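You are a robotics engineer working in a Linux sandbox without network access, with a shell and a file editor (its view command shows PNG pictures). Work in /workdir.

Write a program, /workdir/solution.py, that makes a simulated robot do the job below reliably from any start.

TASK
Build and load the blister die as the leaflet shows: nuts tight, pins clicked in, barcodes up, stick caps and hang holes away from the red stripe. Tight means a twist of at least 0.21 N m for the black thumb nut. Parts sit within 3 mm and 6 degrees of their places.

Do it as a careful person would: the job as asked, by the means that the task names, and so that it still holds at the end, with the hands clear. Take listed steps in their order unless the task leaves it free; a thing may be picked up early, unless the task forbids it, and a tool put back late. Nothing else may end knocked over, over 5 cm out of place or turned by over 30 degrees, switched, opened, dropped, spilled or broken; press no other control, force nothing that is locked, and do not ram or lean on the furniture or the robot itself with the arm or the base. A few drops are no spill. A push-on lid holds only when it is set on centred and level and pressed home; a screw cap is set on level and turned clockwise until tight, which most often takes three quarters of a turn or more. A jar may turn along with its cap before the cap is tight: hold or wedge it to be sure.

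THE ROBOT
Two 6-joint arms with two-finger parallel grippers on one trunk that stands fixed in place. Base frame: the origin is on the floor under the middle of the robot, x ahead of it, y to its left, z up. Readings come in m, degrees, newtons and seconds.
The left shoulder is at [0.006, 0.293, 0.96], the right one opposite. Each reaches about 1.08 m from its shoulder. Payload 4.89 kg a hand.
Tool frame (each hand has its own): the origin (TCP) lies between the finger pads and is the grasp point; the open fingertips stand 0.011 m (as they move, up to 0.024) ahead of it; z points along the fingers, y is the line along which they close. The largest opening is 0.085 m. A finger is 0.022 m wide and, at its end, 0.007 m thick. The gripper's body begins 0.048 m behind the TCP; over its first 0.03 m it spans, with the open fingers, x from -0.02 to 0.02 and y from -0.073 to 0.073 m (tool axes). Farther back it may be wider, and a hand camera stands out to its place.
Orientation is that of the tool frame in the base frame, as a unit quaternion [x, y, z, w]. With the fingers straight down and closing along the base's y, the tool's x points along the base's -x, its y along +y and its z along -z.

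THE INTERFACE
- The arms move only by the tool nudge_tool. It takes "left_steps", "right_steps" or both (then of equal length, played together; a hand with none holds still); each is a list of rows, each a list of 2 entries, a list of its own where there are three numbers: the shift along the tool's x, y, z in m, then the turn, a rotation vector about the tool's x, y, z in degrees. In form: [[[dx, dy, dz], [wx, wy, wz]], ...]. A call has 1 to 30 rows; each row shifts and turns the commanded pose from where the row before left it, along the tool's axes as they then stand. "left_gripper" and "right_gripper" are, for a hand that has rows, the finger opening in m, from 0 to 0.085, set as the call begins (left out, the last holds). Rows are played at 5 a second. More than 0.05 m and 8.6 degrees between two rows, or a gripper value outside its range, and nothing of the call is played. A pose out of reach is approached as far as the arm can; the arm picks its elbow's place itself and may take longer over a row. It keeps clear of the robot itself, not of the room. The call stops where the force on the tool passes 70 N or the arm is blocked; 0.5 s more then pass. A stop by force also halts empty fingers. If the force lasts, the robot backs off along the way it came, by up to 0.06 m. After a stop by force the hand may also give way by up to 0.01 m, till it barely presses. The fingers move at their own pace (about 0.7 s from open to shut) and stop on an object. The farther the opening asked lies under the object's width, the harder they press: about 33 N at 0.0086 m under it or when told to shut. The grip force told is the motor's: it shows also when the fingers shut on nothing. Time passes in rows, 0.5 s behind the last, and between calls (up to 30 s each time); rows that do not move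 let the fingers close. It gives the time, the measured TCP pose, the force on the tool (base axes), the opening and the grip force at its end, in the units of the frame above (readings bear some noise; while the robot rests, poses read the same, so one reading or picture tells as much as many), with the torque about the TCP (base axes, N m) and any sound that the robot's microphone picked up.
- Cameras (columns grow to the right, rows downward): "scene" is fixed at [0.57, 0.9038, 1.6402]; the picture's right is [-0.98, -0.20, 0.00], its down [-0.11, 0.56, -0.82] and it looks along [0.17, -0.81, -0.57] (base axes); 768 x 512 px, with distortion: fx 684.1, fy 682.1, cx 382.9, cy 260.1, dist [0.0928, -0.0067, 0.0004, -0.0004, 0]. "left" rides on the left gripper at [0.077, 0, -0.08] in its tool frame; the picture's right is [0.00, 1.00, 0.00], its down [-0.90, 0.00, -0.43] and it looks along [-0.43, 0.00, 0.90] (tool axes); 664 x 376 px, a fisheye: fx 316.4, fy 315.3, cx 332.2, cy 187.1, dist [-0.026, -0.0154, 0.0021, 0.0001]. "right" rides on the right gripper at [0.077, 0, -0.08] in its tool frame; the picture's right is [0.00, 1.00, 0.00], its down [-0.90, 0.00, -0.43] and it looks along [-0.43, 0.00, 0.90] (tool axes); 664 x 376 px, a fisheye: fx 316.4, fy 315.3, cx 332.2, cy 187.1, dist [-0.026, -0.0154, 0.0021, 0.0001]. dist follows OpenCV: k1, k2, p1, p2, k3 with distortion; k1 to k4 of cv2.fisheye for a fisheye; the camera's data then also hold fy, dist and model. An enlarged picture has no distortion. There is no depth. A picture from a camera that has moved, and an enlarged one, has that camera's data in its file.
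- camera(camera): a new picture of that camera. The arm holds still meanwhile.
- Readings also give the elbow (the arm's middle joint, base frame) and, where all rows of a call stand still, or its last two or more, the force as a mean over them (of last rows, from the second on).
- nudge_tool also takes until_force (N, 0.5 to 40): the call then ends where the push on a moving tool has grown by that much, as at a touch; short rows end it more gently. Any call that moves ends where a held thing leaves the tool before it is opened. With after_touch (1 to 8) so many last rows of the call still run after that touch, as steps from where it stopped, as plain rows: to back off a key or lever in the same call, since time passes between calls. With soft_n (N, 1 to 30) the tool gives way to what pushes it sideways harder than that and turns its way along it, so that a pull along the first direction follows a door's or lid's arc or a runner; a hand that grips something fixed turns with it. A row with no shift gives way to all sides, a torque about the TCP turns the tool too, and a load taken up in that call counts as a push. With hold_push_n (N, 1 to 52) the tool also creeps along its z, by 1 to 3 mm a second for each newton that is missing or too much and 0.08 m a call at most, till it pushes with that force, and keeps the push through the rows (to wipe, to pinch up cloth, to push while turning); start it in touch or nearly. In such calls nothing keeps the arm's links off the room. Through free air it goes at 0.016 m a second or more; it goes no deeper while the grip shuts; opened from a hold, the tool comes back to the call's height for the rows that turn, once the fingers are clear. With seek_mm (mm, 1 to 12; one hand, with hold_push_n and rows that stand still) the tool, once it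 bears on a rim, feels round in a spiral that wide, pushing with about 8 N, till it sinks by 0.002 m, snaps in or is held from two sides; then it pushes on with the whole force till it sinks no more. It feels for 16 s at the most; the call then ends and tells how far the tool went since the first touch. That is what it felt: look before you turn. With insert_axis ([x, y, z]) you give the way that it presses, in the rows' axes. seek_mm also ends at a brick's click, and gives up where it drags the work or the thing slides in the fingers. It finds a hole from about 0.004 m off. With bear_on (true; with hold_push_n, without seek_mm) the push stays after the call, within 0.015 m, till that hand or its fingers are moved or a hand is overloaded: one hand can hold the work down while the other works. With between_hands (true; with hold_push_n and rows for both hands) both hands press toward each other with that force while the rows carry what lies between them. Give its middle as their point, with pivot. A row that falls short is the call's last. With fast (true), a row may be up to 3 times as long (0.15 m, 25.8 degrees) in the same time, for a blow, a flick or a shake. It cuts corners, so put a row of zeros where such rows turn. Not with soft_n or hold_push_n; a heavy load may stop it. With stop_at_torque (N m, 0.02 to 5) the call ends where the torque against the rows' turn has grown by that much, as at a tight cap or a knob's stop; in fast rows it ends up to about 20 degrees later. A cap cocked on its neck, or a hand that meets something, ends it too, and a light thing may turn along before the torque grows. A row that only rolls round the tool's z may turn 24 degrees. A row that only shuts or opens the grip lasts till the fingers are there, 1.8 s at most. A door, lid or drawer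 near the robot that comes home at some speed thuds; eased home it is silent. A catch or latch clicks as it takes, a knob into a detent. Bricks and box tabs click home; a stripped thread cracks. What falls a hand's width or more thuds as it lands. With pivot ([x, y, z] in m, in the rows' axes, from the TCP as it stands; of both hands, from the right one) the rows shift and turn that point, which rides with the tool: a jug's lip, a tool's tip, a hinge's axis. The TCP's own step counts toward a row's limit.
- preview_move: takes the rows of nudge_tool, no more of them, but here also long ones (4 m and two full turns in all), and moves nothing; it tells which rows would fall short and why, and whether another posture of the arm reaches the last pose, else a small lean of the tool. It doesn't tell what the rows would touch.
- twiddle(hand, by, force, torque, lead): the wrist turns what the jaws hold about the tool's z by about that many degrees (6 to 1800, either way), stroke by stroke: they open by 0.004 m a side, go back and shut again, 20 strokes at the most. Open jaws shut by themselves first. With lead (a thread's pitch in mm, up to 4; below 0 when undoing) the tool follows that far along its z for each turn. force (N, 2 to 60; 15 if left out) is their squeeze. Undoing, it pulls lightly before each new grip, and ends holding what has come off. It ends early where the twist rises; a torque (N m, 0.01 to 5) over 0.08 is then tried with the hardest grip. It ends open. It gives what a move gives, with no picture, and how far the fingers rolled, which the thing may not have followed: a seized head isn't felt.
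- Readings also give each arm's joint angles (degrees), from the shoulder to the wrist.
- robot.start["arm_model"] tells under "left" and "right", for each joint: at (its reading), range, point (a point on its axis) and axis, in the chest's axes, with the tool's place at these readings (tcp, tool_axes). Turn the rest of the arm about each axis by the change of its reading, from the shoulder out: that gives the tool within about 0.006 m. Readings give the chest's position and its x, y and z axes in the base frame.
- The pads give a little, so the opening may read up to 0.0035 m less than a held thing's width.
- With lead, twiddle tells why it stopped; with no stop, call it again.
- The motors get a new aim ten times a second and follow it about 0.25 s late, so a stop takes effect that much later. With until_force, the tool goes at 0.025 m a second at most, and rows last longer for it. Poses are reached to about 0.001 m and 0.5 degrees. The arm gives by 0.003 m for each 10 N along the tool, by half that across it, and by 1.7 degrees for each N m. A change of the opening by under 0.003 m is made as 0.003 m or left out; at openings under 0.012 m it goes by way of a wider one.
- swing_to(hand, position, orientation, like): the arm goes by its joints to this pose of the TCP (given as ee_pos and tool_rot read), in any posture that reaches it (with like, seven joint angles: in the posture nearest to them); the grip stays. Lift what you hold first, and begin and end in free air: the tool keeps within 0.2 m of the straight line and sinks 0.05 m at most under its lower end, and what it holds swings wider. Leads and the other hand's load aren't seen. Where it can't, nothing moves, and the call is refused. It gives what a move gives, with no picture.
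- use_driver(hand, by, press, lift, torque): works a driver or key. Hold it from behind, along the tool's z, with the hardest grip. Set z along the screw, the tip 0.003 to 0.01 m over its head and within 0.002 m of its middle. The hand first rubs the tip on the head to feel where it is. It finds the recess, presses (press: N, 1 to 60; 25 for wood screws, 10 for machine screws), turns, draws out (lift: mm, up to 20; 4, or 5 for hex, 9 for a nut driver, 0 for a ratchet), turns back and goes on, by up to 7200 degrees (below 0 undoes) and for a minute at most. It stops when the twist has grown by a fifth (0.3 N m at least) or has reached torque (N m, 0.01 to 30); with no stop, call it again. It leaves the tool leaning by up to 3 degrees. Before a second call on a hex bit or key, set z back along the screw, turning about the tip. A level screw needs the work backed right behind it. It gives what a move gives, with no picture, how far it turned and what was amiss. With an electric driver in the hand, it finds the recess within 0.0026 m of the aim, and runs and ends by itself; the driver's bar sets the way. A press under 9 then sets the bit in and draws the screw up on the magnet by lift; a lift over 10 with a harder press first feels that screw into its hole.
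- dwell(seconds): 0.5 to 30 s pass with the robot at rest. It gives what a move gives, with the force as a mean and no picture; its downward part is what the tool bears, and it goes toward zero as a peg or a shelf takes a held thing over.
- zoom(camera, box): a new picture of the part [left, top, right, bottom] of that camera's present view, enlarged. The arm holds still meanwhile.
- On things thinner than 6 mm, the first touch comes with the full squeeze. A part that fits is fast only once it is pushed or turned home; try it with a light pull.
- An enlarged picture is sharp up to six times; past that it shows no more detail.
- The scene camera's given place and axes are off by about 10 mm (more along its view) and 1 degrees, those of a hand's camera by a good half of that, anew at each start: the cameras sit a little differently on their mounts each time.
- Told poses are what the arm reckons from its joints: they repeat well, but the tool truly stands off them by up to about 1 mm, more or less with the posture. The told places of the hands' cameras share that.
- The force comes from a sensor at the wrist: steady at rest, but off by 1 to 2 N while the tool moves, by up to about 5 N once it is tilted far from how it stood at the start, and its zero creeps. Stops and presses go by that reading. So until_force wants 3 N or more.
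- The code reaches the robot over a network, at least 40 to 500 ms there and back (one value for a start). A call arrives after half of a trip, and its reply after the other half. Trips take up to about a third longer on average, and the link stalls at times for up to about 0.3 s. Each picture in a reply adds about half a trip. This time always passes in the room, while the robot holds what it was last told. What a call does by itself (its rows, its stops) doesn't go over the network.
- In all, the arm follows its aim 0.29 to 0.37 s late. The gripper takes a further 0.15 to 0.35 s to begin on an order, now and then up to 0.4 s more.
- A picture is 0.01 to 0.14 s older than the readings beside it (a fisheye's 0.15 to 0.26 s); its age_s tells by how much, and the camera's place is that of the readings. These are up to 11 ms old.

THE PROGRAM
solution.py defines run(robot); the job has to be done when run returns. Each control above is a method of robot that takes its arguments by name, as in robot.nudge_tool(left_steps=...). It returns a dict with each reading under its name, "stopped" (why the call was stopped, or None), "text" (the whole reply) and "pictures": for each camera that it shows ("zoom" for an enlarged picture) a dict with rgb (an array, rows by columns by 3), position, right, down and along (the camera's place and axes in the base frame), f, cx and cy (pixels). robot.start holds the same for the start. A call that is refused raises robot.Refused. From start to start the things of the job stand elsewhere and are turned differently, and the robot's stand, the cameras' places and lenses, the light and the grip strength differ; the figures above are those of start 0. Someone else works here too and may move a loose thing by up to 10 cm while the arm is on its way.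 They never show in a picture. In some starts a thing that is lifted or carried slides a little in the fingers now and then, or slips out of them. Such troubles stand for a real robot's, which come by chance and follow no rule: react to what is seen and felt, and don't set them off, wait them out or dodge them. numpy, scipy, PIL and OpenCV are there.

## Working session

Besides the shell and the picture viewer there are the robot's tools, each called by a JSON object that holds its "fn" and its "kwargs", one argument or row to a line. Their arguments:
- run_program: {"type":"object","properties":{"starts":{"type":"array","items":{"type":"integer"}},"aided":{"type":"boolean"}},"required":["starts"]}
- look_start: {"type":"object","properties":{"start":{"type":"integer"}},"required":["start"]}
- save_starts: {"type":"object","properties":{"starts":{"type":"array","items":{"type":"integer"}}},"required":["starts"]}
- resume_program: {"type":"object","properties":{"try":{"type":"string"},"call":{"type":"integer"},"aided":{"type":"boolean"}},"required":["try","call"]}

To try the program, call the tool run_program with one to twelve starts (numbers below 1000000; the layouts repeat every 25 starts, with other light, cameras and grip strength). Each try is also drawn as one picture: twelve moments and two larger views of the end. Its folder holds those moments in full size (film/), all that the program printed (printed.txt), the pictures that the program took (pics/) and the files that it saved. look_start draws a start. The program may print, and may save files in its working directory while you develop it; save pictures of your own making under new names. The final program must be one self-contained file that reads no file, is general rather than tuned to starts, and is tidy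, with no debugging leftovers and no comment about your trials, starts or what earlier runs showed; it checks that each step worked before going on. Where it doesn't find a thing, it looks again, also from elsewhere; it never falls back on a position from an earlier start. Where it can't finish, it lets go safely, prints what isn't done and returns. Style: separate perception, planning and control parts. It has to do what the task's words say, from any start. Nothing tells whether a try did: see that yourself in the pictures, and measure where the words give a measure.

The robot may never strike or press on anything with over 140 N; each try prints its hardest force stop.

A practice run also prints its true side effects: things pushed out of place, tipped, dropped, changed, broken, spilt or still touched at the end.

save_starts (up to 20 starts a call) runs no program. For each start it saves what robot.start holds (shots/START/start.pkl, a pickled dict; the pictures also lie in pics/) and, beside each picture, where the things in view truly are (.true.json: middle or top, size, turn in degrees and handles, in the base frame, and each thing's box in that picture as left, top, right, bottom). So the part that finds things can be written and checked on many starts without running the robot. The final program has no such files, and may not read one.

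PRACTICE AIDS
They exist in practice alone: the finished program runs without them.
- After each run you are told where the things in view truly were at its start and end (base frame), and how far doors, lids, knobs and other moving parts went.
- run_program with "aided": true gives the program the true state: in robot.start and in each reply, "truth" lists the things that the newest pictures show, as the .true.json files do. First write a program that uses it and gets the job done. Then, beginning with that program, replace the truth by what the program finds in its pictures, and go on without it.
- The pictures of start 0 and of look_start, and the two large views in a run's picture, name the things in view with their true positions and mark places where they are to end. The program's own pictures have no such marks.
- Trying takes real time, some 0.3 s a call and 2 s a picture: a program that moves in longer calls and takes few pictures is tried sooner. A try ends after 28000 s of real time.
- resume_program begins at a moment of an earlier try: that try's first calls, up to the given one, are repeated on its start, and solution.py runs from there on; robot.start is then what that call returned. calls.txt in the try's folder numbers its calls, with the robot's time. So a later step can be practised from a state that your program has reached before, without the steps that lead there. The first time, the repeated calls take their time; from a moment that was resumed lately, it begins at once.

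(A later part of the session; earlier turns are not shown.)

```bash
cd /workdir/dev; cat src/70_control.py src/75_handling.py
```

```text
# ----------------------------------------------------------------------------
# Control: one arm
# ----------------------------------------------------------------------------

class Trouble(Exception):
    """A step went wrong in a way that another attempt may mend."""


class OutOfReach(Trouble):
    """No attempt can succeed while things lie as they do."""


class Arm:
    """One arm with its gripper and camera."""
    ROW_TIME, ROW_SHIFT, ROW_TURN, ROW_ROLL, ROWS = 0.2, 0.048, 8.4, 23.0, 30

    def __init__(self, robot, side):
        self.robot, self.side = robot, side
        self.reach, self.lens = Reach(robot.start, side), Lens(robot.start, side)
        self.reply = robot.start
        self.aim, self.sounds = self.pose, []

    def read(self, name):
        return self.reply[f"{self.side}_{name}"]

    @property
    def pose(self):
        return Pose(np.array(self.read("ee_pos")), Rotation.from_quat(self.read("tool_rot")).as_matrix())

    @property
    def opening(self):
        return self.read("grip_width")

    @property
    def force(self):
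        return np.array(self.read("wrist_force"))

    @property
    def twist(self):
        return self.read("ft_torque")[2]

    @property
    def holding(self):
        return self.read("finger_force") > 1.0 and self.opening > 4 * MM

    def note(self, reply):
        self.reply = reply
        self.sounds += [line for line in reply["text"].splitlines() if line.startswith("heard")]

    def steps(self, poses):
        """The rows that lead from the present aim through these poses, as a call's argument."""
        steps = [a.inv @ b for a, b in zip([self.aim] + poses, poses)]
        return {self.side + "_steps": [[step.p.tolist(), turn_of(step.R).round(6).tolist()] for step in steps]}

    def play(self, poses, opening=None, rest=0, **options):
        """Runs through the poses, one a row; returns why it was stopped, or None."""
        poses = list(poses)
        poses += (poses[-1:] or [self.aim]) * rest
        while poses:
            batch, poses = poses[:self.ROWS], poses[self.ROWS:]
            call = self.steps(batch)
            if opening is not None:
                call[self.side + "_gripper"], opening = float(np.clip(opening, 0.0, 0.085)), None
            self.note(self.robot.nudge_tool(**call, **options))
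            self.aim = batch[-1]
            if self.reply["stopped"] or "hold_push_n" in options:
                self.aim = self.pose
                return self.reply["stopped"]
        return None

    def rows(self, start, waypoints, speed):
        poses = [start]
        for waypoint in waypoints:
            if max(poses[-1].gap(waypoint)) > 1e-5:
                poses += self.reach.line(poses[-1], waypoint, min(self.ROW_SHIFT, speed * self.ROW_TIME), self.ROW_TURN)
        return poses[1:]

    def can_follow(self, waypoints):
        """Whether the robot finds this way within its reach."""
        rows = self.rows(self.aim, waypoints, 1.0)
        rows = rows[::-1 - len(rows) // (self.ROWS + 1)][::-1]
        return not rows or "every row is in reach" in self.robot.preview_move(**self.steps(rows))["text"]

    def move(self, *waypoints, speed=0.24, **options):
        """Moves through free air."""
        if stopped := self.play(self.rows(self.aim, waypoints, speed), **options):
            raise Trouble(f"the {self.side} arm was {stopped}")
        distance, angle = self.pose.gap(self.aim)
        if distance > 10 * MM or angle > 6:
            self.aim = self.pose
            raise Trouble(f"the {self.side} arm fell short of its aim")

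    def settle(self, tool, tolerance=0.25 * MM, speed=0.08):
        """Moves to a pose and works off what the joints fall short of it."""
        self.move(tool, speed=speed, rest=1)
        for _ in range(3):
            miss = self.pose.p - tool.p
            self.aim = self.pose
            if np.linalg.norm(miss * vec(1, 1, 0.4)) < tolerance and self.pose.gap(tool)[1] < 0.2:
                break
            self.move(tool, rest=1)

    def feel_down(self, tool, force, speed=0.025):
        """Goes down to a pose unless it meets this force first; returns how far above the pose it ended."""
        self.play(self.rows(self.aim, [tool], speed), until_force=force)
        return self.pose.p[2] - tool.p[2]

    def seek(self, push, width):
        """Presses straight down and feels round for a hole."""
        self.play([], rest=3, hold_push_n=push, seek_mm=width / MM, insert_axis=(self.aim.R.T @ -UP).tolist())

    def rise(self, height):
        """Goes straight up, slowly at first, as far as the arm gets."""
        self.move(self.aim.raised(min(height, 15 * MM)), speed=0.05)
        self.play(self.rows(self.aim, [self.aim.raised(max(0.0, height - 15 * MM))], 0.12), rest=2)
        self.aim = self.aim if self.pose.gap(self.aim)[0] < 10 * MM else self.pose

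    def set_fingers(self, opening):
        self.play([], opening, rest=1)

    def roll(self, angle, sink=0.0, **options):
        """Turns about the tool's axis, clockwise from behind, and goes along it by `sink`."""
        rows = max(1, int(np.ceil(abs(angle) / self.ROW_ROLL)))
        shares = np.arange(1, rows + 1) / rows
        return self.play([self.aim @ Pose(UP * sink * t, spin(angle * t)) for t in shares], **options)

    def look(self, points=None):
        """An enlarged picture round `points`; without them, the widest square one."""
        least = self.lens.size[1] if points is None else 56
        points = (self.aim @ self.lens.mount)(UP) if points is None else points
        reply = self.robot.zoom(camera=self.side, box=self.lens.box_round(self.aim, points, least))
        return Picture(reply["pictures"]["zoom"], self.lens, self.opening)

# ----------------------------------------------------------------------------
# Control: looking round, and carrying parts
# ----------------------------------------------------------------------------

@dataclass(eq=False)
class Load:
    """A part in a hand."""
    part: Part
    grip: Grip
    held: Pose                  # the part's pose in the tool frame
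    origin: Pose                # where it was taken from
    target: Site


class Bench:
    """Both arms at the table. One works at a time while the other is parked; the right one builds."""
    FIRST_VIEWS = [(0.82, -0.2), (0.72, -0.3), (0.8, -0.05), (0.8, -0.45), (0.65, -0.1)]
    CALIBRATION_VIEWS = [(0, -20, 0.34), (0, 0, 0.23), (80, 0, 0.23), (80, -10, 0.32), (150, 0, 0.28),
                         (-100, -10, 0.32), (-100, 0, 0.23)]

    def __init__(self, robot):
        self.right, self.left = Arm(robot, "right"), Arm(robot, "left")
        self.arm, self.load, self.world = self.right, None, None

    @staticmethod
    def parking(arm):
        return hand_pose(vec(0.5, -0.5 * arm.reach.sign, 1.05))

    def use(self, arm):
        if arm is not self.arm:
            self.travel(self.parking(self.arm))
            self.arm = arm

    def try_travel(self, tool, opening=None, beyond=()):
        """Takes the working hand to a pose by a clear route that can go on to those `beyond`, if there is one."""
        arm = self.arm
        body = [Solid.of(*hand_boxes(max(arm.opening, opening or 0)))]
        body += [self.load.part.kind.solid.at(self.load.held)] if self.load else []
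        for waypoints in islice(routes(arm.reach, Solid.union(body), self.world.room(), arm.aim, tool), 5):
            if arm.can_follow([*waypoints, *beyond]):
                arm.move(*waypoints, opening=opening, rest=2)
                return True
        return False

    def travel(self, tool, opening=None):
        if not self.try_travel(tool, opening):
            raise Trouble("there is no clear way for the hand")

    def look_at(self, target, yaw=0, slant=-10, distance=0.34):
        """A wide picture of a place on the table; None if the working arm can't get one."""
        tool = view_of(self.arm.reach, self.arm.lens, self.world, target, yaw, slant, distance)
        return self.arm.look() if tool and self.try_travel(tool, 0.085) else None

    def locate_die(self):
        self.left.move(self.parking(self.left))
        for x, y in self.FIRST_VIEWS:
            self.right.move(hand_pose(vec(x, y, 1.04), 0, -10), opening=0.085, rest=2)
            picture = self.right.look()
            self.right.lens.balance(picture)
            if die := find_die(picture):
                self.world = World(die)
                return
        raise Trouble("the base plate is not to be seen")

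    def calibrate(self, yaw, farther):
        """Finds the working camera's mount, and the die's place, from several looks at the die."""
        arm, die, pictures = self.arm, self.world.die, []
        for turn_on in (0, 25, -25):
            views = (self.look_at(die(mm(-38, 0, 0)), yaw + turn_on + view_yaw, slant, distance + farther)
                     for view_yaw, slant, distance in self.CALIBRATION_VIEWS)
            pictures += [picture for picture in views if picture]
            arm.lens.mount = arm.lens.told
            pose, misfit = calibrate(arm.lens, pictures, die, DIE.outline)
            if misfit < 1.2:
                return pose, pictures
        raise Trouble(f"the {arm.side} camera's pictures of the base plate don't agree")

    def survey(self):
        """Calibrates both cameras and maps the table."""
        self.locate_die()
        die, pictures = self.calibrate(0, 0.0)
        self.world = World(die)
        pictures += self.sweep([(-130, 0), (-130, -240), (-130, -480), (110, -480), (110, -240), (110, 0)])
        self.use(self.left)
        left_side = self.sweep([(-130, 400), (-130, 220), (110, 400), (110, 220)])
        self.left.lens.balance(left_side[0])
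        self.calibrate(-40, 0.03)
        for picture in pictures + left_side:
            self.world.observe(picture)
            picture.cache.clear()
        self.world.map_backdrop(pictures + left_side)

    def sweep(self, spots):
        pictures = [self.look_at(self.world.die(mm(x, y, -12))) for x, y in spots]
        return [picture for picture in pictures if picture]

    def search(self, kind):
        """Looks round, from where one was lost to all over the table, till one more part of a kind is known."""
        wanted = self.world.missing(kind) - 1
        near = self.world.lost.get(kind, self.world.die.p) * vec(1, 1, 0) + UP * TABLE
        spots = [self.world.die(mm(x, y, -12)) for x in (-160, -30, 100) for y in range(-540, 460, 140)]
        spots.sort(key=lambda spot: np.linalg.norm(spot - near))
        looks = [(near, 0, 0.3), (near, 90, 0.24), (near, -90, 0.24)]
        for spot, yaw, distance in looks + [(spot, yaw, 0.26) for yaw in (0, 100) for spot in spots]:
            self.use(self.left if self.world.die.inv(spot)[1] > 0.3 else self.right)
            if picture := self.look_at(spot, yaw, -10, distance):
                self.world.observe(picture)
            if self.world.missing(kind) <= wanted:
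                return
        raise Trouble(f"a {kind.name} is not to be found")

    def close_look(self, kind, pose):
        margin = 25 * MM if kind.small else 10 * MM
        return self.arm.look(kind.solid.at(pose).grown(margin * vec(1, 1, 0)).corners)

    def inspect(self, part):
        """Brings a part's pose up to date from where the hand stands; returns whether it is still there."""
        picture = self.close_look(part.kind, part.pose)
        fit = self.world.refit(picture, part)
        if fit.sight < 0.4:
            return True
        if fit.share > part.kind.good:
            part.pose, part.grain = fit.pose, self.world.grain(picture, fit.pose)
            return True
        self.miss(part)
        return False

    def miss(self, part):
        """Forgets a part that isn't where it was seen, and looks round that place."""
        self.world.forget(part)
        self.arm.rise(max(0.0, TABLE + 0.09 - self.arm.aim.p[2]))
        self.world.observe(self.arm.look())

    def source(self, part, reach):
        return Site(reach, self.world, part.kind, part.pose, part)

    def line_up(self, part, target):
        """Hovers over a part and looks again till the plan to take it to `target` holds; None if it no longer does."""
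        for looks in range(5):
            transfer = plan_transfer(self.source(part, target.reach), target, part.failed)
            if transfer is None:
                return None
            above = transfer.pick.tool.raised(HOVER)
            distance, angle = above.gap(self.arm.aim)
            if looks and distance < 15 * MM and angle < 25:
                return transfer.pick
            if not self.try_travel(above, transfer.pick.grip.width + PLAY, [transfer.pick.tool]):
                part.failed.append(transfer.pick.grip)
                return None
            if not self.inspect(part):
                return None
        return None

    def take(self, part, target):
        """Takes a part in a grip that gets it to `target`; returns False if it has to be planned anew."""
        self.use(self.right if target.reach is self.right.reach else self.left)
        stance = self.line_up(part, target)
        if stance is None:
            return False
        arm, tool, grip, seen = self.arm, stance.tool, stance.grip, part.pose
        arm.move(tool.raised(HOVER - 10 * MM), opening=grip.width + PLAY)
        arm.settle(tool.raised(LAST_LOOK), 0.5 * MM)
        if not self.inspect(part):
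            return False
        if part.pose.gap(seen)[0] > 2.5 * MM or part.pose.gap(seen)[1] > 10:
            arm.rise(HOVER - LAST_LOOK)
            return False
        part.failed.append(grip)
        self.shut_on(part, stance)
        held = arm.pose.inv @ stance.pose.raised((arm.pose.p[2] - tool.p[2]) * grip.grounded)
        held = replace(grip.tool.inv, p=held.p * vec(1, 0, 1) + grip.tool.inv.p * vec(0, 1, 0))
        self.load, part.state = Load(part, grip, held, stance.pose, target), "held"
        arm.rise(HOVER)
        return True

    def shut_on(self, part, stance):
        arm, grip = self.arm, stance.grip
        lowest = stance.tool.raised(-1.5 * MM * grip.grounded)
        arm.feel_down(lowest, 5.0)
        if arm.pose.p[2] > stance.tool.p[2] + 2.5 * MM:
            raise Trouble(f"the fingers met something beside a {part.kind.name}")
        arm.set_fingers(grip.shut)
        if not arm.holding or grip.exact and abs(arm.opening - grip.width) > 4 * MM:
            arm.set_fingers(grip.width + PLAY)
            self.miss(part)
            raise Trouble(f"the fingers didn't shut on a {part.kind.name} as they should")

    def let_go(self, pose, state):
        """Opens the fingers, notes the part at `pose` and rises to the hover above it."""
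        part = self.load.part
        self.arm.set_fingers(self.load.grip.width + PLAY)
        part.pose, part.state, self.load = pose, state, None
        self.arm.rise(HOVER)
        return part

    def fetch(self, kind, *goals):
        """Gets a part into the right hand so that it can be set at one of the goals."""
        for _ in range(8):
            if not self.world.loose(kind):
                self.search(kind)
            targets = [Site(self.right.reach, self.world, kind, goal, exact=True) for goal in goals]
            errand = plan_errand([self.right.reach, self.left.reach], self.world, kind, targets)
            if errand is None:
                raise OutOfReach(f"no {kind.name} can be reached")
            if self.take(*errand):
                if errand[1] in targets:
                    return
                self.lay_down()
        raise Trouble(f"no {kind.name} could be taken")

    def check_load(self):
        """Makes sure that the part is still in the fingers, and looks how it sits there."""
        if not self.arm.holding:
            raise Trouble(f"a {self.load.part.kind.name} has slipped out of the fingers")

    def carry(self, height):
        """Brings the load to `height` over its target; returns its pose there and the tool's."""
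        load = self.load
        for stance in islice(load.target.stances(load.grip), 5):
            if self.try_travel(stance.tool.raised(height + 15 * MM), beyond=[stance.tool]):
                self.check_load()
                tool = stance.pose @ load.held.inv
                self.arm.settle(tool.raised(height))
                return stance.pose, tool
        raise Trouble(f"there is no clear way for a {load.part.kind.name}")

    def lay_down(self):
        pose, tool = self.carry(25 * MM)
        self.arm.feel_down(tool, 4.0)
        self.let_go(pose.levelled, "loose").failed.clear()

    def recover(self):
        """After trouble: frees the hand, and puts back what it still holds or notes where it was lost."""
        arm, load = self.arm, self.load
        arm.play([], rest=2)
        if load and not arm.holding:
            load.part.pose, self.load = arm.pose @ load.held, None
            self.world.forget(load.part)
        arm.rise(max(0.0, min(HOVER, TABLE + 0.13 - arm.aim.p[2])))
        if self.load:
            load.target = Site(arm.reach, self.world, load.part.kind, load.origin.levelled)
            failed = list(load.part.failed)
            self.lay_down()
            load.part.failed = failed
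```

```bash
cd /workdir/dev; cat src/80_job.py exp/dbg.py exp/log.py; cat bad.sh; ls . runs ../ | head -100
```

```text
# ----------------------------------------------------------------------------
# The job
# ----------------------------------------------------------------------------

class Job:
    """The leaflet's steps. The pins lie flat, so each is first stood in the rack and then taken from above."""
    ATTEMPTS = 6
    TIGHT, LEAD = 0.24, 1.25 * MM
    PROBES = [(0, 0), (1.6, 0), (-1.6, 0), (0, 1.6), (0, -1.6), (3.2, 0), (-3.2, 0)]

    def __init__(self, bench):
        self.bench, self.arm = bench, bench.right

    @property
    def world(self):
        return self.bench.world

    def seat(self, place, height):
        return self.world.die @ Pose.level(*(place + UP * height * MM))

    def steps(self):
        """Each step's name, its method and its place on the die."""
        groups = [("riser bar", self.set_riser, STUDS), ("nest board", self.set_board, [mm(0, 0, 0)]),
                  ("thumb nut", self.screw_on_nut, STUDS), ("guide pin", self.click_in_pin, PIN_HOLES),
                  ("blister", self.load_blister, NESTS), ("glue stick", self.load_stick, NESTS),
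                  ("card", self.load_card, NESTS)]
        return [(f"{name} {n} of {len(places)}", method, place)
                for name, method, places in groups for n, place in enumerate(places, 1)]

    def persist(self, action, *arguments):
        """Repeats an action till it has worked; returns whether it has."""
        for attempt in range(self.ATTEMPTS):
            try:
                if attempt:
                    self.bench.recover()
                action(*arguments)
                return True
            except OutOfReach as trouble:
                print("Giving up:", trouble)
                break
            except Trouble as trouble:
                print("Trying again:", trouble)
        return False

    def confirm(self, part):
        """Looks whether a part that was let go sits at its place."""

    def find_hole(self, tool, entry, inside, force):
        """Lowers the load from `entry` above a pose; till it gets within `inside` of it, tries a little beside it."""
        across = tool.R[:, 1]
        ahead = cross(across, UP)
        for x, y in self.PROBES:
            aim = tool.shifted((x * ahead + y * across) * MM)
            if x or y:
                self.arm.move(self.arm.aim.at_height(tool.p[2] + entry), speed=0.05)
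                self.arm.settle(aim.raised(entry))
            if self.arm.feel_down(aim, force) < inside:
                return
        raise Trouble(f"a {self.bench.load.part.kind.name} doesn't find its hole")

    def rack_pin(self):
        taken = Solid.union(part.solid for part in self.world.loose(STANDING_PIN))
        holes = [hole for hole in map(self.world.die, RACK_HOLES) if taken.distance(hole) > 5 * MM]
        self.bench.fetch(PIN, *(Pose(hole + UP * 3.5 * MM, PIN_UPRIGHT.R) for hole in holes))
        pose, tool = self.bench.carry(7 * MM)
        self.find_hole(tool, 7 * MM, 2 * MM, 4.0)
        self.bench.load.part.kind = STANDING_PIN
        pin = self.bench.let_go(Pose.level(*pose.raised(-3.5 * MM).p), "loose")
        pin.failed.clear()
        self.confirm(pin)

    def thread_on(self, kind, seat, entry):
        """Lowers a part over the studs."""
        self.bench.fetch(kind, seat)
        _, tool = self.bench.carry(entry + 3 * MM)
        for _ in range(3):
            if self.arm.feel_down(tool.raised(-2 * MM), 8.0) < 5 * MM:
                return self.confirm(self.bench.let_go(seat, "home"))
            self.arm.seek(10.0, 4 * MM)
        raise Trouble(f"a {kind.name} doesn't go over the studs")

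    def set_riser(self, stud):
        self.thread_on(RISER, self.seat(stud, 24), 45 * MM)

    def set_board(self, middle):
        self.thread_on(BOARD, self.seat(middle, 34), 21 * MM)

    def screw_on_nut(self, stud):
        self.bench.fetch(NUT, self.seat(stud, 61))
        _, tool = self.bench.carry(3 * MM)
        if self.arm.feel_down(tool.raised(-6 * MM), 5.0) > 4.5 * MM:
            self.arm.seek(6.0, 3 * MM)
        nut = self.bench.let_go(self.seat(stud, 57.6), "home")
        self.tighten(nut, self.seat(stud, 50))
        self.confirm(nut)

    def tighten(self, nut, seat):
        """Runs a nut down in long, light strokes, then draws it up in small steps with a hard grip."""
        arm, wide, light, hard = self.arm, 34 * MM, 25 * MM, 16 * MM
        grip = pinch(mm(0, 0, -8), 4.5 * MM, 28 * MM, 0, 0)
        tool = nut.pose @ grip
        self.bench.travel(tool.raised(HOVER), wide)
        arm.settle(tool.raised(17 * MM))
        arm.feel_down(tool, 5.0)
        lowest = (seat @ grip).p[2]
        for stroke in range(16):
            self.regrip(wide, light, 150)
            sink = min(self.LEAD * 300 / 360, arm.aim.p[2] - lowest)
            if (arm.roll(300, sink, stop_at_torque=0.08) or stroke > 11) and self.draw_up(self.regrip(wide, hard, 100)):
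                break
        else:
            raise Trouble("a thumb nut doesn't get tight")
        arm.set_fingers(wide)
        nut.pose = seat
        arm.rise(HOVER)

    def regrip(self, wide, shut, roll):
        """Opens, turns the wrist back to this roll and shuts again; returns the twist read with open fingers."""
        self.arm.set_fingers(wide)
        self.arm.roll(self.arm.reach.solve(self.arm.aim)[1] - roll, rest=4)
        idle = self.arm.twist
        self.arm.set_fingers(shut)
        return idle

    def draw_up(self, idle):
        """Turns on in small steps till the readings add up to a twist well over that of a tight nut."""
        excess = 0.0
        for _ in range(40):
            self.arm.roll(3.0, rest=1)
            excess += max(0.0, self.arm.twist - idle - self.TIGHT)
            if excess > 0.2:
                return True
        return False

    def click_in_pin(self, hole):
        if not self.world.loose(STANDING_PIN):
            self.rack_pin()
        seat = self.seat(hole, 34)
        self.bench.fetch(STANDING_PIN, seat)
        _, tool = self.bench.carry(10.5 * MM)
        self.arm.sounds.clear()
        self.find_hole(tool, 10.5 * MM, 7.2 * MM, 10.0)
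        pin = self.bench.let_go(seat, "home")
        self.press_home(pin)
        self.confirm(pin)

    def press_home(self, pin):
        """Presses on a pin's top with the shut fingertips."""
        arm = self.arm
        tool = hand_pose(pin.pose.p + UP * (19 * MM + fingertip(0.0)), arm.reach.split(arm.aim)[1])
        arm.move(tool.raised(30 * MM), opening=0.0, speed=0.1, rest=3)
        arm.settle(tool.raised(10 * MM))
        arm.feel_down(tool.raised(-15 * MM), 35.0)
        arm.move(arm.aim.at_height(tool.p[2] + 20 * MM), speed=0.05)
        arm.move(tool.raised(HOVER), opening=30 * MM, speed=0.1, rest=2)

    def lay_in(self, kind, seat, clear, drop):
        """Lowers a light part from `clear` above its seat and lets it go from `drop` above it."""
        self.bench.fetch(kind, seat.raised(drop))
        _, tool = self.bench.carry(clear - drop)
        self.arm.feel_down(tool, 3.0)
        self.confirm(self.bench.let_go(seat, "home"))

    def load_blister(self, nest):
        self.lay_in(BLISTER, self.seat(nest, 35), 34 * MM, 4.5 * MM)

    def load_stick(self, nest):
        self.lay_in(STICK, self.seat(nest, 16.5), 40 * MM, 24 * MM)

    def load_card(self, nest):
        self.lay_in(CARD, self.seat(nest, 35.8), 22 * MM, 4.5 * MM)


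def run(robot):
    bench = Bench(robot)
    job = Job(bench)
    bench.survey()
    for _ in range(PIN.count):
        if not job.persist(job.rack_pin):
            break
    for name, method, place in job.steps():
        if not job.persist(method, place):
            print("Not done:", name)
    bench.travel(bench.parking(bench.arm))

import pickle, time
np.set_printoptions(precision=4, suppress=True, linewidth=200)
def keep(pic, name, **extra):
    ok, buf = cv2.imencode('.jpg', pic.rgb[..., ::-1], [cv2.IMWRITE_JPEG_QUALITY, 98, cv2.IMWRITE_JPEG_SAMPLING_FACTOR, cv2.IMWRITE_JPEG_SAMPLING_FACTOR_444])
    pickle.dump(dict(png=buf, f=pic.f, centre=pic.centre, tool=(pic.tool.p, pic.tool.R), told=(pic.lens.told.p, pic.lens.told.R), mount=(pic.lens.mount.p, pic.lens.mount.R), gains=pic.lens.gains, opening=pic.opening, **extra), open(name + '.pk', 'wb'))
    return pic
def extra_text(arm):
    return [l for l in arm.reply['text'].split('\n') if l.strip() and not l.startswith(('time', 'left', 'right', 'chest', 'truth'))]
def state(arm, tag='', ref=None):
    ref = ref or arm.aim
    d = (arm.pose.p - ref.p)*1000
    print(f"{tag} t={arm.reply['time']} d={d.round(1)} r={turn_of(arm.pose.R@ref.R.T).round(1)} w={arm.opening*1000:.1f} g={arm.read('finger_force')} F={arm.force} T={arm.read('ft_torque')}", extra_text(arm) or '')
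KINDS={k.name:k for k in LOOSE_KINDS+[STANDING_PIN]}
def dump_state(b, name='state'):
    W=b.world; P=lambda p:(p.p,p.R); S=lambda s:(s.middles,s.axes,s.halves)
    d=dict(die=P(W.die), parts=[(p.kind.name,P(p.pose),p.grain,p.state) for p in W.parts], fixtures=[S(s) for s in W.fixtures], backdrop=S(W.backdrop),
           lens={a.side:(P(a.lens.mount),P(a.lens.told),a.lens.gains) for a in (b.right,b.left)}, arm=b.arm.side, time=max(b.right.reply["time"],b.left.reply["time"]))
    pickle.dump(d,open(name+'.st','wb'))
def load_state(b, path):
    d=pickle.load(open(path,'rb')); W=b.world=World(Pose(*d['die']))
    W.parts=[Part(KINDS[n],Pose(*p),g,s) for n,p,g,s in d['parts']]; W.fixtures=[Solid(*s) for s in d['fixtures']]; W.backdrop=Solid(*d['backdrop'])
    for a in (b.right,b.left):
        m,t,g=d['lens'][a.side]; a.lens.mount,a.lens.told,a.lens.gains=Pose(*m),Pose(*t),g
    b.arm=getattr(b,d['arm'])
_look=Arm.look; _n=[0]; TAG=['p']
def _logged_look(self, points=None):
    p=_look(self,points); _n[0]+=1
    keep(p, f'{_n[0]:03d}_{self.side[0]}_{TAG[0]}'); return p
Arm.look=_logged_look
def resume_bench(robot, path):
    now=robot.start; base=pickle.load(open('/workdir/shots/0/start.pkl','rb'))
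    robot.start=base; b=Bench(robot); robot.start=now
    for a in (b.right,b.left): a.reply=now; a.aim=a.pose
    load_state(b,path); return b
import glob
def find_state(robot):
    t=robot.start['time']
    for f in sorted(glob.glob('/workdir/runs/*/*.st'),reverse=True):
        d=pickle.load(open(f,'rb'))
        tt=d.get('time') or float(open(f.rsplit('/',1)[0]+'/calls.txt').read().split('\n')[-2].split()[1])
        if abs(tt-t)<0.051: print('state',f[14:]); return f
def begin(robot):
    if robot.start['time']<1:
        b=Bench(robot); b.survey(); b.use(b.right); dump_state(b,'survey'); return b
    return resume_bench(robot,find_state(robot))
def fmt(P): return f'{(P.p*1000).round(1)} {turn_of(P.R).round(1)}'
def inhand(b,tag):
    load,kind=b.load,b.load.part.kind; TAG[0]='hand_'+tag
    p=b.close_look(kind,b.arm.aim@load.held); P0=p.tool@load.held; keep(p,f'{_n[0]:03d}_{b.arm.side[0]}_{TAG[0]}',kind=kind.name,pose=(P0.p,P0.R)); TAG[0]='p'
    for fr in (np.eye(6)[[0]],IN_THE_GRIP,ANY_WAY):
        P,sh=fit_edges([p],P0,kind.outline,fr,4*MM); print('  inhand',tag,fmt(P0.inv@P),round(sh,2))
def seen(b,kind,P0,tag,frs=(LEVEL,ANY_WAY)):
    TAG[0]='seen_'+tag; p=b.close_look(kind,P0); keep(p,f'{_n[0]:03d}_{b.arm.side[0]}_{TAG[0]}',kind=kind.name,pose=(P0.p,P0.R)); TAG[0]='p'
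    for fr in frs:
        P,sh=fit_edges([p],P0,kind.outline,fr,4*MM); print('  seen',tag,fmt(P0.inv@P),round(sh,2))
def retry(f,*a):
    for i in range(6):
        try: return f(*a)
        except Trouble as t: print('trouble:',t)

import sys, builtins
_log=open('log.txt','w'); _print=builtins.print; _said=set()
def print(*a,**k):
    _print(*a,**k,file=_log,flush=True)
    if a and isinstance(a[0],str) and a[0].startswith(('Trying','Giving','Not done','Done','!')) and str(a) not in _said:
        _said.add(str(a)); _print(*[str(x)[:110] for x in a],**k)
def wrap_method(cls,name,before=None,after=None):
    if not hasattr(cls,name): return
    f=getattr(cls,name)
    def g(self,*a,**k):
        if before: before(self,*a,**k)
        r=f(self,*a,**k)
        if after: after(self,r,*a,**k)
        return r
    setattr(cls,name,g)
def _note(self,r,reply):
    ex=[l[:110] for l in extra_text(self) if 'as much as was asked' not in l and 'amount asked' not in l]
    if ex: print(f"    [{reply['time']}] w={self.opening*1000:.1f} g={self.read('finger_force')}",ex)
wrap_method(Arm,'note',after=_note)
def brief(arm,tag,ref):
    d=(arm.pose.p-ref.p)*1000
    print(f"  {tag} t={arm.reply['time']} d={d.round(1)} r={turn_of(arm.pose.R@ref.R.T).round(1)} w={arm.opening*1000:.1f} g={arm.read('finger_force')} F={arm.force}")
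REF=[None]
wrap_method(Arm,'feel_down',after=lambda s,r,tool,*a,**k: (REF.__setitem__(0,tool),brief(s,'feel',tool)))
wrap_method(Arm,'seek',after=lambda s,r,*a,**k: brief(s,'seek',REF[0]))
wrap_method(Arm,'can_follow',after=lambda s,r,*a,**k: r or print('  preview says no',s.reply['time']))
def _take0(b,part,stance):
    W=b.world
    print(f"take {part.kind.name} {b.arm.side} t={b.arm.reply['time']} pic={_n[0]} at {(W.die.inv(part.pose.p)*1000).round()} yaw {part.pose.yaw:.0f} lean {stance.tool.lean:.0f} w {stance.grip.width*1000:.1f} cost {stance.grip.cost:.1f}+{stance.cost:.1f}")
def inhand(b,tag):
    load,kind=b.load,b.load.part.kind; TAG[0]='hand_'+tag
    p=b.close_look(kind,b.arm.aim@load.held); P0=p.tool@load.held; keep(p,f'{_n[0]:03d}_{b.arm.side[0]}_{TAG[0]}',kind=kind.name,pose=(P0.p,P0.R)); TAG[0]='p'
    out=[]
    for fr in (np.eye(6)[[0]],IN_THE_GRIP):
        P,sh=fit_edges([p],P0,kind.outline,fr,4*MM); D=P0.inv@P; out.append(f'x={D.p[0]*1000:.1f} z={D.p[2]*1000:.1f} p={turn_of(D.R)[1]:.1f} ({sh:.2f})')
    print('  inhand',_n[0],f"w={b.arm.opening*1000:.1f} g={b.arm.read('finger_force')}",*out)
wrap_method(Bench,'shut_on',before=_take0)
wrap_method(Bench,'take',after=lambda b,r,*a: inhand(b,'lift') if r else print('  take: plan anew',b.arm.reply['time'],_n[0]))
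wrap_method(Bench,'check_load',after=lambda b,r: inhand(b,'over'))
def _confirm(j,part):
    b=j.bench; kind=part.kind; P0=part.pose
    TAG[0]='seen'; p=b.close_look(kind,P0); keep(p,f'{_n[0]:03d}_{b.arm.side[0]}_{TAG[0]}',kind=kind.name,pose=(P0.p,P0.R)); TAG[0]='p'
    out=[]
    for fr in (LEVEL,LEVEL_ANY_HEIGHT):
        f=b.world.refit(p,part,fr); D=P0.inv@f.pose; out.append(f'{(D.p*1000).round(1)} {D.yaw:.1f} ({f.share:.2f} {f.sight:.2f})')
    print('  seen',_n[0],kind.name,*out)
wrap_method(Job,'confirm',before=_confirm)
TW=[]
wrap_method(Arm,'roll',after=lambda a,r,angle,*x,**k: TW.append(int(round(a.twist*100))) if angle==3.0 else None)
wrap_method(Job,'draw_up',before=lambda j,idle: TW.clear(),after=lambda j,r,idle: print('  draw_up',r,idle,TW,'z',round((j.arm.pose.p[2]-0.752)*1000,1)))
wrap_method(Job,'regrip',after=lambda j,r,*a: print('  regrip',round(j.arm.opening*1000,1),j.arm.read('finger_force'),'z',round((j.arm.pose.p[2]-0.752)*1000,1)))
def _persist(j,r,action,*a):
    dump_state(j.bench,f"t{int(max(j.bench.right.reply['time'],j.bench.left.reply['time'])):04d}")
    print('=',action.__name__,r,j.arm.reply['time'])
wrap_method(Job,'persist',after=_persist)
wrap_method(Bench,'survey',after=lambda b,r: (dump_state(b,'survey'),print('survey',b.world.die.p,{k.name:b.world.missing(k) for k in LOOSE_KINDS if b.world.missing(k)})))
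wrap_method(Bench,'search',before=lambda b,k: print('search',k.name,'pic',_n[0]))
wrap_method(Bench,'miss',before=lambda b,p: print('miss',p.kind.name,(b.world.die.inv(p.pose.p)*1000).round(),'pic',_n[0]))
wrap_method(Bench,'lay_down',before=lambda b: print('lay down at',(b.world.die.inv(b.load.target.pose.p)*1000).round()))
#!/bin/bash
# prints the steps with trouble
for d in "$@"; do echo == $d; cut -c1-165 /workdir/runs/$d/log.txt | grep -v "regrip" | awk '/^=/{ if (bad) printf "%s", buf $0 "\n"; buf=""; bad=0; next} {buf=buf $0 "\n"} /Trying|Giving|preview|search|stopped in row [0-9]* .(right|left) hand.: the [hf]/{bad=1} END{if (bad) printf "%s", buf}' | sed 's/; the commanded pose.*//' | head -${N:-40}; done
.:
ba.py
bad.sh
base0.py
build.sh
cal1.py
cal2.py
cal3.py
cal4.py
dies.py
ev1.py
ev2.py
exp
geo1.py
geo2.py
geo3.py
geo4.py
kin0.py
lib.py
montage.py
pl1.py
show.py
snaps
src
st.py
t.py
t2.py
t3.py
tools.py

../:
__pycache__
dev
out
pics
runs
shots
solution.py
start0ls: cannot access 'runs': No such file or directory
```

View /workdir/start0/pics/000_scene.png

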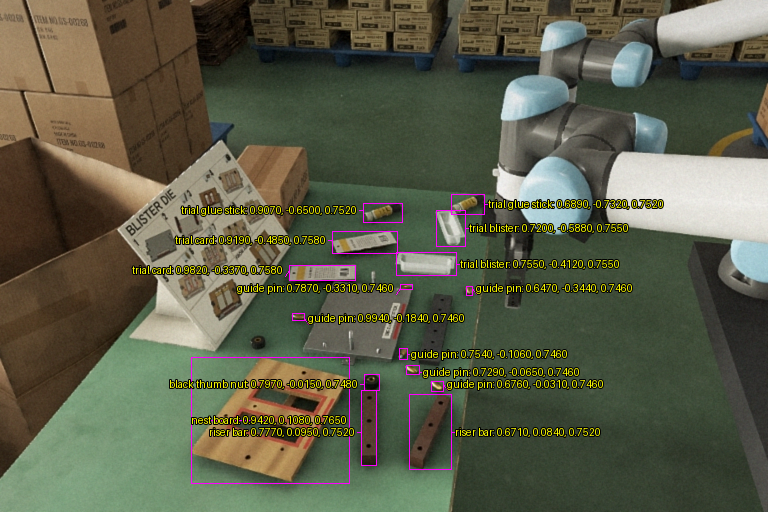

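```bash
cd /workdir/dev; cat show.py t3.py st.py pl1.py; ls ../runs | tail -30; ls ../runs/020_start50 | head -20; ls ../runs/020_start50 | wc -l; df -h /workdir | tail -1
```

```text
from st import *
import sys
# usage: show.py rundir cols scale pattern...
d='/workdir/runs/'+sys.argv[1]; ims=[]
for pat in sys.argv[4:]:
    for f in sorted(glob.glob(f'{d}/{pat}*.pk')):
        p=load(f); im=p.rgb.copy()
        if 'kind' in p.extra:
            k={**KINDS,'base plate':DIE}[p.extra['kind']]; im=draw(p,Pose(*p.extra['pose']),k.outline)
        im=cv2.resize(im,(664,664)); cv2.putText(im,f.split('/')[-1][:-3],(5,25),0,0.8,(255,255,255),2); ims.append(im)
sheet('a.png',ims,int(sys.argv[2]),float(sys.argv[3]))
from st import *
import sys
def around(run,pt,lo,hi,n=6,size=110):
    W,lens=load_world(f'/workdir/runs/{run}/survey.st'); out=[]
    for i in range(lo,hi):
        for f in glob.glob(f'/workdir/runs/{run}/{i:03d}_*.pk'):
            p=load(f,lens[f.split('/')[-1][4]]); uv=p.project(vec(*pt))
            if p.shows(uv) and (uv>30).all() and (uv<vec(*p.rgb.shape[1::-1])-30).all() and len(out)<n:
                im=crop(p,vec(*pt),int(0.09*p.f/np.linalg.norm(p.pose.p-pt)),220); cv2.putText(im,str(i),(5,20),0,0.6,(255,255,255),2); out.append(im)
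    return out+[np.zeros((220,220,3),np.uint8)]*(n-len(out))
if __name__=='__main__':
    ims=around('020_start51',(0.728,-0.172,0.75),123,175)+around('020_start50',(0.928,-0.141,0.792),124,175)+around('020_start52',(0.647,-0.158,0.758),100,175)+around('020_start50',(0.70,-0.179,0.758),112,175)
    sheet('a.png',ims,6)
from ev1 import *
KINDS={k.name:k for k in LOOSE_KINDS+[STANDING_PIN]}
def load_world(path):
    d=pickle.load(open(path,'rb')); W=World(Pose(*d['die']))
    W.parts=[Part(KINDS[n],Pose(*p),g,s) for n,p,g,s in d['parts']]; W.fixtures=[Solid(*s) for s in d['fixtures']]; W.backdrop=Solid(*d['backdrop'])
    lens={}
    for side,(m,t,g) in d['lens'].items():
        L=Lens.__new__(Lens); L.mount,L.told,L.gains=Pose(*m),Pose(*t),g; lens[side[0]]=L
    return W,lens
def pics_of(d,lens,pat='*'):
    return [load(f,lens[f.split('/')[-1][4]]) for f in sorted(glob.glob(f'{d}/[0-9][0-9][0-9]_{pat}.pk'))]
def crop(p,point,size=120,out=240):
    u,v=p.project(point); return cv2.resize(cv2.getRectSubPix(p.rgb,(size,size),(float(u),float(v))),(out,out),interpolation=cv2.INTER_CUBIC)
from ev1 import *
import time,sys
START=pickle.load(open('/workdir/shots/0/start.pkl','rb'))
class A:
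    def __init__(s,side): s.reach=Reach(START,side); s.side=side
R,L=A('right'),A('left')
DIES={s:(x,y) for (x,y),ss in {(.855,-.2):(0,1,3,9,16,17,19,21,22,23),(.805,-.25):(2,4,5,7,11,12,14,20),(.805,-.2):(6,8,13,15,24),(.805,-.3):(10,),(.905,-.2):(18,)}.items() for s in ss}
def truth_world(s):
    W=World(Pose.level(*DIES[s],0.752))
    for k,P in truth_of(s):
        if k is BOARD: P=P@Pose.level(-0.006,0,0)
        if k.perch: P=P.at_height(W.heights(k)[0])
        W.parts.append(Part(k,P))
        if k.perch: W.fixtures.append(k.perch.at(P))
    wall = Solid.of((mm(0,-220,0), mm(200,220,300)))
    far=max([W.die.inv(q.solid.corners)[:,0].max() for q in W.parts if abs(W.die.inv(q.pose.p)[1])<0.2]+[0.16])+0.01
    W.backdrop=wall.at(W.die@Pose(vec(far,0,-0.012),turn(vec(0,18,0))))
    return W
SEATS=[(PIN,None) for h in RACK_HOLES]+[(RISER,Pose.level(*(h+mm(0,0,24)))) for h in STUDS]+[(BOARD,Pose.level(0,0,0.034))]+[(NUT,Pose.level(*(h+mm(0,0,58)))) for h in STUDS[:1]]\
  +[(STANDING_PIN,Pose.level(*(h+mm(0,0,34)))) for h in PIN_HOLES]+[(BLISTER,Pose.level(*(h+mm(0,0,39.5)))) for h in NESTS]+[(STICK,Pose.level(*(h+mm(0,0,41)))) for h in NESTS]+[(CARD,Pose.level(*(h+mm(0,0,40.3)))) for h in NESTS]
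if __name__=='__main__':
  for s in map(int,sys.argv[1:]):
    W=truth_world(s); out=[]; t0=time.time(); holes=list(RACK_HOLES)
    for kind,seat in SEATS:
        goals=[W.die@seat] if seat else [W.die@Pose(h+mm(0,0,3.5),PIN_UPRIGHT.R) for h in holes]
        tg=[Site(R.reach,W,kind,g,exact=True) for g in goals]
        src={p:Site(R.reach,W,kind,p.pose,p) for p in W.loose(kind)}; n=kind.name.split()[-1][:3]
        if not src: continue
        for k,tgt in enumerate(tg):
            good=[x for x in [(plan_transfer(src[p],tgt),p) for p in src] if x[0]]
            if good: break
        if good:
            pl,p=min(good,key=lambda x:x[0].cost)
            if pl.cost>4.5: out.append(f'{n}{pl.cost:.1f}')
        else:
            k=0
            for p in src:
                t=time.time(); r=plan_relay([R.reach,L.reach],W,p,tg)
                if r:
                    tr=plan_transfer(Site(r.reach,W,kind,p.pose,p),r)
                    out.append(f'{n}[{"r" if r.reach is R.reach else "l"}{tr.cost:.1f} {time.time()-t:.0f}s]'); break
            else: out.append(f'{n}[FAIL {(W.die.inv(p.pose.p)*1000).round()[:2]} {p.pose.yaw:.0f}]')
        goal=goals[k]; p.pose=goal; p.state='home'
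        if kind is PIN: holes.pop(k); p.kind=STANDING_PIN; p.pose=Pose(goal.p-mm(0,0,3.5),np.eye(3)); p.state='loose'
        if kind in(BLISTER,STICK,CARD): p.pose=p.pose.raised(-0.0045 if kind is not STICK else -0.024)
    print(s,W.die.p[:2],'%.0fs'%(time.time()-t0),' '.join(out),flush=True)
010_start28
010_start29
010_start30
011_start31
011_start32
011_start33
011_start35
011_start36
011_start39
011_start43
011_start48
012_start39
013_start39
014_start39
015_start39
016_start39
017_start25
017_start27
017_start29
017_start39
018_start25
019_start25
020_start50
020_start51
020_start52
020_start53
020_start54
020_start55
020_start56
020_start57
001_r_p.pk
002_r_p.pk
003_r_p.pk
004_r_p.pk
005_r_p.pk
006_r_p.pk
007_r_p.pk
008_r_p.pk
009_r_p.pk
010_r_p.pk
011_r_p.pk
012_r_p.pk
013_r_p.pk
014_r_p.pk
015_l_p.pk
016_l_p.pk
017_l_p.pk
018_l_p.pk
019_l_p.pk
020_l_p.pk
733
/dev/vda        252G  4.5G   77G   6% /
```

```bash
cd /workdir/dev; for s in 50 51 52 53 54 55 56 57; do echo == $s; grep -v "stops so far" ../runs/020_start$s/log.txt | grep -B3 -A3 -E "left the tool|slipped" | cut -c1-200 | head -40; done
```

```text
== 50
Trying again: the right arm fell short of its aim
Trying again: the right arm fell short of its aim
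lay down at [-155.   20.    0.]
    [895.9] w=0.0 g=30.4 ['stopped in row 8 (right hand): the held thing left the tool; the commanded pose is now the measured one']
Trying again: the right arm was stopped in row 8 (right hand): the held thing left the tool; the commanded pose is now the measured one
take standing guide pin right t=904.5 pic=111 at [-155.  -52.    0.] yaw 0 lean 10 w 11.8 cost 0.5+1.0
  feel t=906.6 d=[0.6 0.1 0.5] r=[0.  0.1 0. ] w=17.9 g=0.1 F=[0.8 0.1 0.4]
  inhand 112 w=12.0 g=37.3 x=0.2 z=0.0 p=0.0 (0.94) x=-2.2 z=3.2 p=-3.4 (0.88)
--
Trying again: the fingers didn't shut on a blister as they should
take blister right t=3117.0 pic=639 at [-100. -211.   19.] yaw 1 lean 0 w 50.0 cost 0.0+0.1
  feel t=3119.1 d=[ 0.1  0.1 -0.4] r=[-0.5  0.1  0.4] w=56.4 g=0.2 F=[ 1.3 -1.   1.2]
    [3121.1] w=47.2 g=1.9 ['stopped in row 1 (right hand): the held thing left the tool; the commanded pose is now the measured one']
  inhand 640 w=46.0 g=0.0 x=-3.0 z=0.0 p=0.0 (0.23) x=-3.1 z=3.5 p=-2.1 (0.20)
Trying again: a blister has slipped out of the fingers
take blister right t=3136.3 pic=642 at [-135. -388.   19.] yaw 108 lean 0 w 50.0 cost 0.0+0.3
  feel t=3138.4 d=[ 0.9  0.3 -0.1] r=[-0.1  0.1 -0.2] w=56.0 g=0.1 F=[ 1.6 -0.4  1.8]
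  inhand 643 w=46.8 g=1.9 x=1.1 z=0.0 p=0.0 (0.28) x=1.5 z=-4.2 p=0.2 (0.63)
--
search blister pic 645
take blister right t=3166.6 pic=648 at [ -99. -209.   19.] yaw 3 lean 0 w 50.0 cost 0.0+0.1
  feel t=3168.7 d=[-0.2  0.5  0.2] r=[-0.1 -0.3  0.4] w=56.4 g=0.1 F=[ 1.4 -1.4  0.9]
    [3170.7] w=47.2 g=1.9 ['stopped in row 1 (right hand): the held thing left the tool; the commanded pose is now the measured one']
  inhand 649 w=46.0 g=0.1 x=-0.3 z=0.0 p=0.0 (0.07) x=0.0 z=0.0 p=0.0 (0.00)
Trying again: a blister has slipped out of the fingers
search blister pic 649
take blister right t=3208.9 pic=658 at [-100. -208.   19.] yaw 3 lean 0 w 50.0 cost 0.0+0.1
  feel t=3211.0 d=[ 0.1  0.3 -0.9] r=[ 0.2 -0.1 -0.2] w=56.0 g=0.1 F=[ 1.5 -1.   1.5]
--
= load_card True 3317.5
take card right t=3325.6 pic=678 at [ 127. -136.    7.] yaw 12 lean 10 w 58.0 cost 0.5+0.1
  feel t=3327.7 d=[-0.3  0.4  0.3] r=[-0.  -0.1  0.2] w=64.4 g=0.1 F=[ 1.3 -1.1  2. ]
    [3331.0] w=54.9 g=0.0 ['stopped in row 4 (right hand): the held thing left the tool; the commanded pose is now the measured one']
  inhand 679 w=54.9 g=0.0 x=-1.5 z=0.0 p=0.0 (0.06) x=6.9 z=-11.2 p=-6.8 (0.11)
Trying again: a card has slipped out of the fingers
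search card pic 679
take card right t=3375.3 pic=691 at [ 129. -132.    7.] yaw 14 lean 10 w 58.0 cost 0.5+0.2
  feel t=3377.2 d=[-0.3 -0.6  0.1] r=[ 0.1 -0.  -0. ] w=64.4 g=0.0 F=[ 1.2 -1.2  2.2]
    [3380.8] w=54.9 g=0.0 ['stopped in row 4 (right hand): the held thing left the tool; the commanded pose is now the measured one']
  inhand 692 w=54.9 g=0.0 x=-1.9 z=0.0 p=0.0 (0.06) x=-2.2 z=-1.0 p=2.0 (0.08)
== 51
take standing guide pin right t=1025.6 pic=96 at [-156.   54.    0.] yaw 0 lean 0 w 11.8 cost 0.0+1.0
  feel t=1028.6 d=[ 0.6 -0.   0.3] r=[0.  0.  0.2] w=18.2 g=0.1 F=[-0.4  0.2 -0.2]
  inhand 97 w=11.9 g=36.3 x=0.2 z=0.0 p=0.0 (1.00) x=2.0 z=-3.3 p=4.7 (1.00)
    [1037.0] w=0.0 g=30.0 ['stopped in row 5 (right hand): the held thing left the tool; the commanded pose is now the measured one']
Trying again: the right arm was stopped in row 5 (right hand): the held thing left the tool; the commanded pose is now the measured one
take standing guide pin right t=1053.6 pic=99 at [-156.  -90.    0.] yaw 0 lean 0 w 11.8 cost 0.0+1.0
  feel t=1056.7 d=[-0.5 -0.1  0. ] r=[0.2 0.1 0. ] w=18.2 g=0.0 F=[-0.1  0.1 -0.4]
  inhand 100 w=11.6 g=36.3 x=-0.1 z=0.0 p=0.0 (1.00) x=1.6 z=-3.1 p=4.5 (1.00)
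== 52
take guide pin right t=236.5 pic=48 at [-108.  212.   -6.] yaw 75 lean 16 w 11.8 cost 0.0+0.7
  feel t=238.6 d=[-0.3 -0.2  1.4] r=[ 0.3 -0.   0.4] w=17.6 g=0.2 F=[0.8 0.3 1.8]
  inhand 49 w=12.0 g=36.8 x=-0.6 z=0.0 p=0.0 (0.74) x=-1.8 z=-0.6 p=1.4 (0.65)
    [252.5] w=0.0 g=29.9 ['stopped in row 8 (right hand): the held thing left the tool; the commanded pose is now the measured one']
Trying again: the right arm was stopped in row 8 (right hand): the held thing left the tool; the commanded pose is now the measured one
take guide pin right t=266.8 pic=51 at [117. -15.  -6.] yaw -27 lean 0 w 11.8 cost 1.0+0.8
  feel t=269.1 d=[0.  0.3 1.4] r=[ 0.1 -0.1 -0.1] w=18.0 g=0.1 F=[0.7 0.2 0.9]
  inhand 52 w=12.0 g=36.9 x=0.2 z=0.0 p=0.0 (0.55) x=6.0 z=4.9 p=-16.0 (0.68)
--
Trying again: the right arm fell short of its aim
take standing guide pin right t=820.1 pic=100 at [-157.   91.    0.] yaw 0 lean 0 w 11.8 cost 0.0+1.0
  feel t=822.2 d=[ 0.  -1.  -0.2] r=[ 0.5 -0.2 -0.1] w=18.0 g=0.1 F=[0.6 0.4 0.4]
    [825.6] w=0.0 g=29.3 ['stopped in row 4 (right hand): the held thing left the tool; the commanded pose is now the measured one']
  inhand 101 w=0.0 g=29.3 x=0.0 z=0.0 p=0.0 (0.00) x=0.0 z=0.0 p=0.0 (0.00)
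Trying again: a standing guide pin has slipped out of the fingers
take standing guide pin right t=841.5 pic=103 at [-155.  -53.    0.] yaw 0 lean 0 w 11.8 cost 0.0+1.0
  feel t=843.6 d=[ 0.3 -0.3  0. ] r=[-0.1  0.1  0.5] w=18.0 g=0.0 F=[0.4 0.7 0.6]
  inhand 104 w=12.0 g=36.8 x=-0.1 z=0.0 p=0.0 (0.81) x=0.5 z=-1.0 p=0.6 (0.81)
== 53
== 54
== 55
  feel t=119.3 d=[-0.2  0.4  0.8] r=[-0.2 -0.   0.1] w=17.6 g=0.0 F=[-0.7  0.3  0.4]
  inhand 28 w=12.0 g=50.8 x=-1.7 z=0.0 p=0.0 (0.95) x=-1.6 z=0.3 p=1.3 (1.00)
  inhand 29 w=12.0 g=50.6 x=-1.7 z=0.0 p=0.0 (1.00) x=-1.2 z=0.6 p=1.4 (0.95)
    [131.8] w=0.0 g=40.4 ['stopped in row 2 (right hand): the held thing left the tool; the commanded pose is now the measured one']
Trying again: the right arm was stopped in row 2 (right hand): the held thing left the tool; the commanded pose is now the measured one
    [134.2] w=0.0 g=41.0 ['stopped in row 2 (right hand): the held thing left the tool; the commanded pose is now the measured one']
Trying again: the right arm was stopped in row 2 (right hand): the held thing left the tool; the commanded pose is now the measured one
take guide pin right t=147.1 pic=31 at [-95.  18.  -6.] yaw 166 lean 16 w 11.8 cost 0.0+0.8
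  feel t=149.6 d=[-0.2 -0.1  0.2] r=[0.  0.  0.2] w=17.9 g=0.0 F=[-1.3  0.5  1.7]
  inhand 32 w=11.5 g=50.7 x=-2.3 z=0.0 p=0.0 (0.86) x=-1.0 z=1.0 p=1.1 (0.86)
== 56
== 57
```

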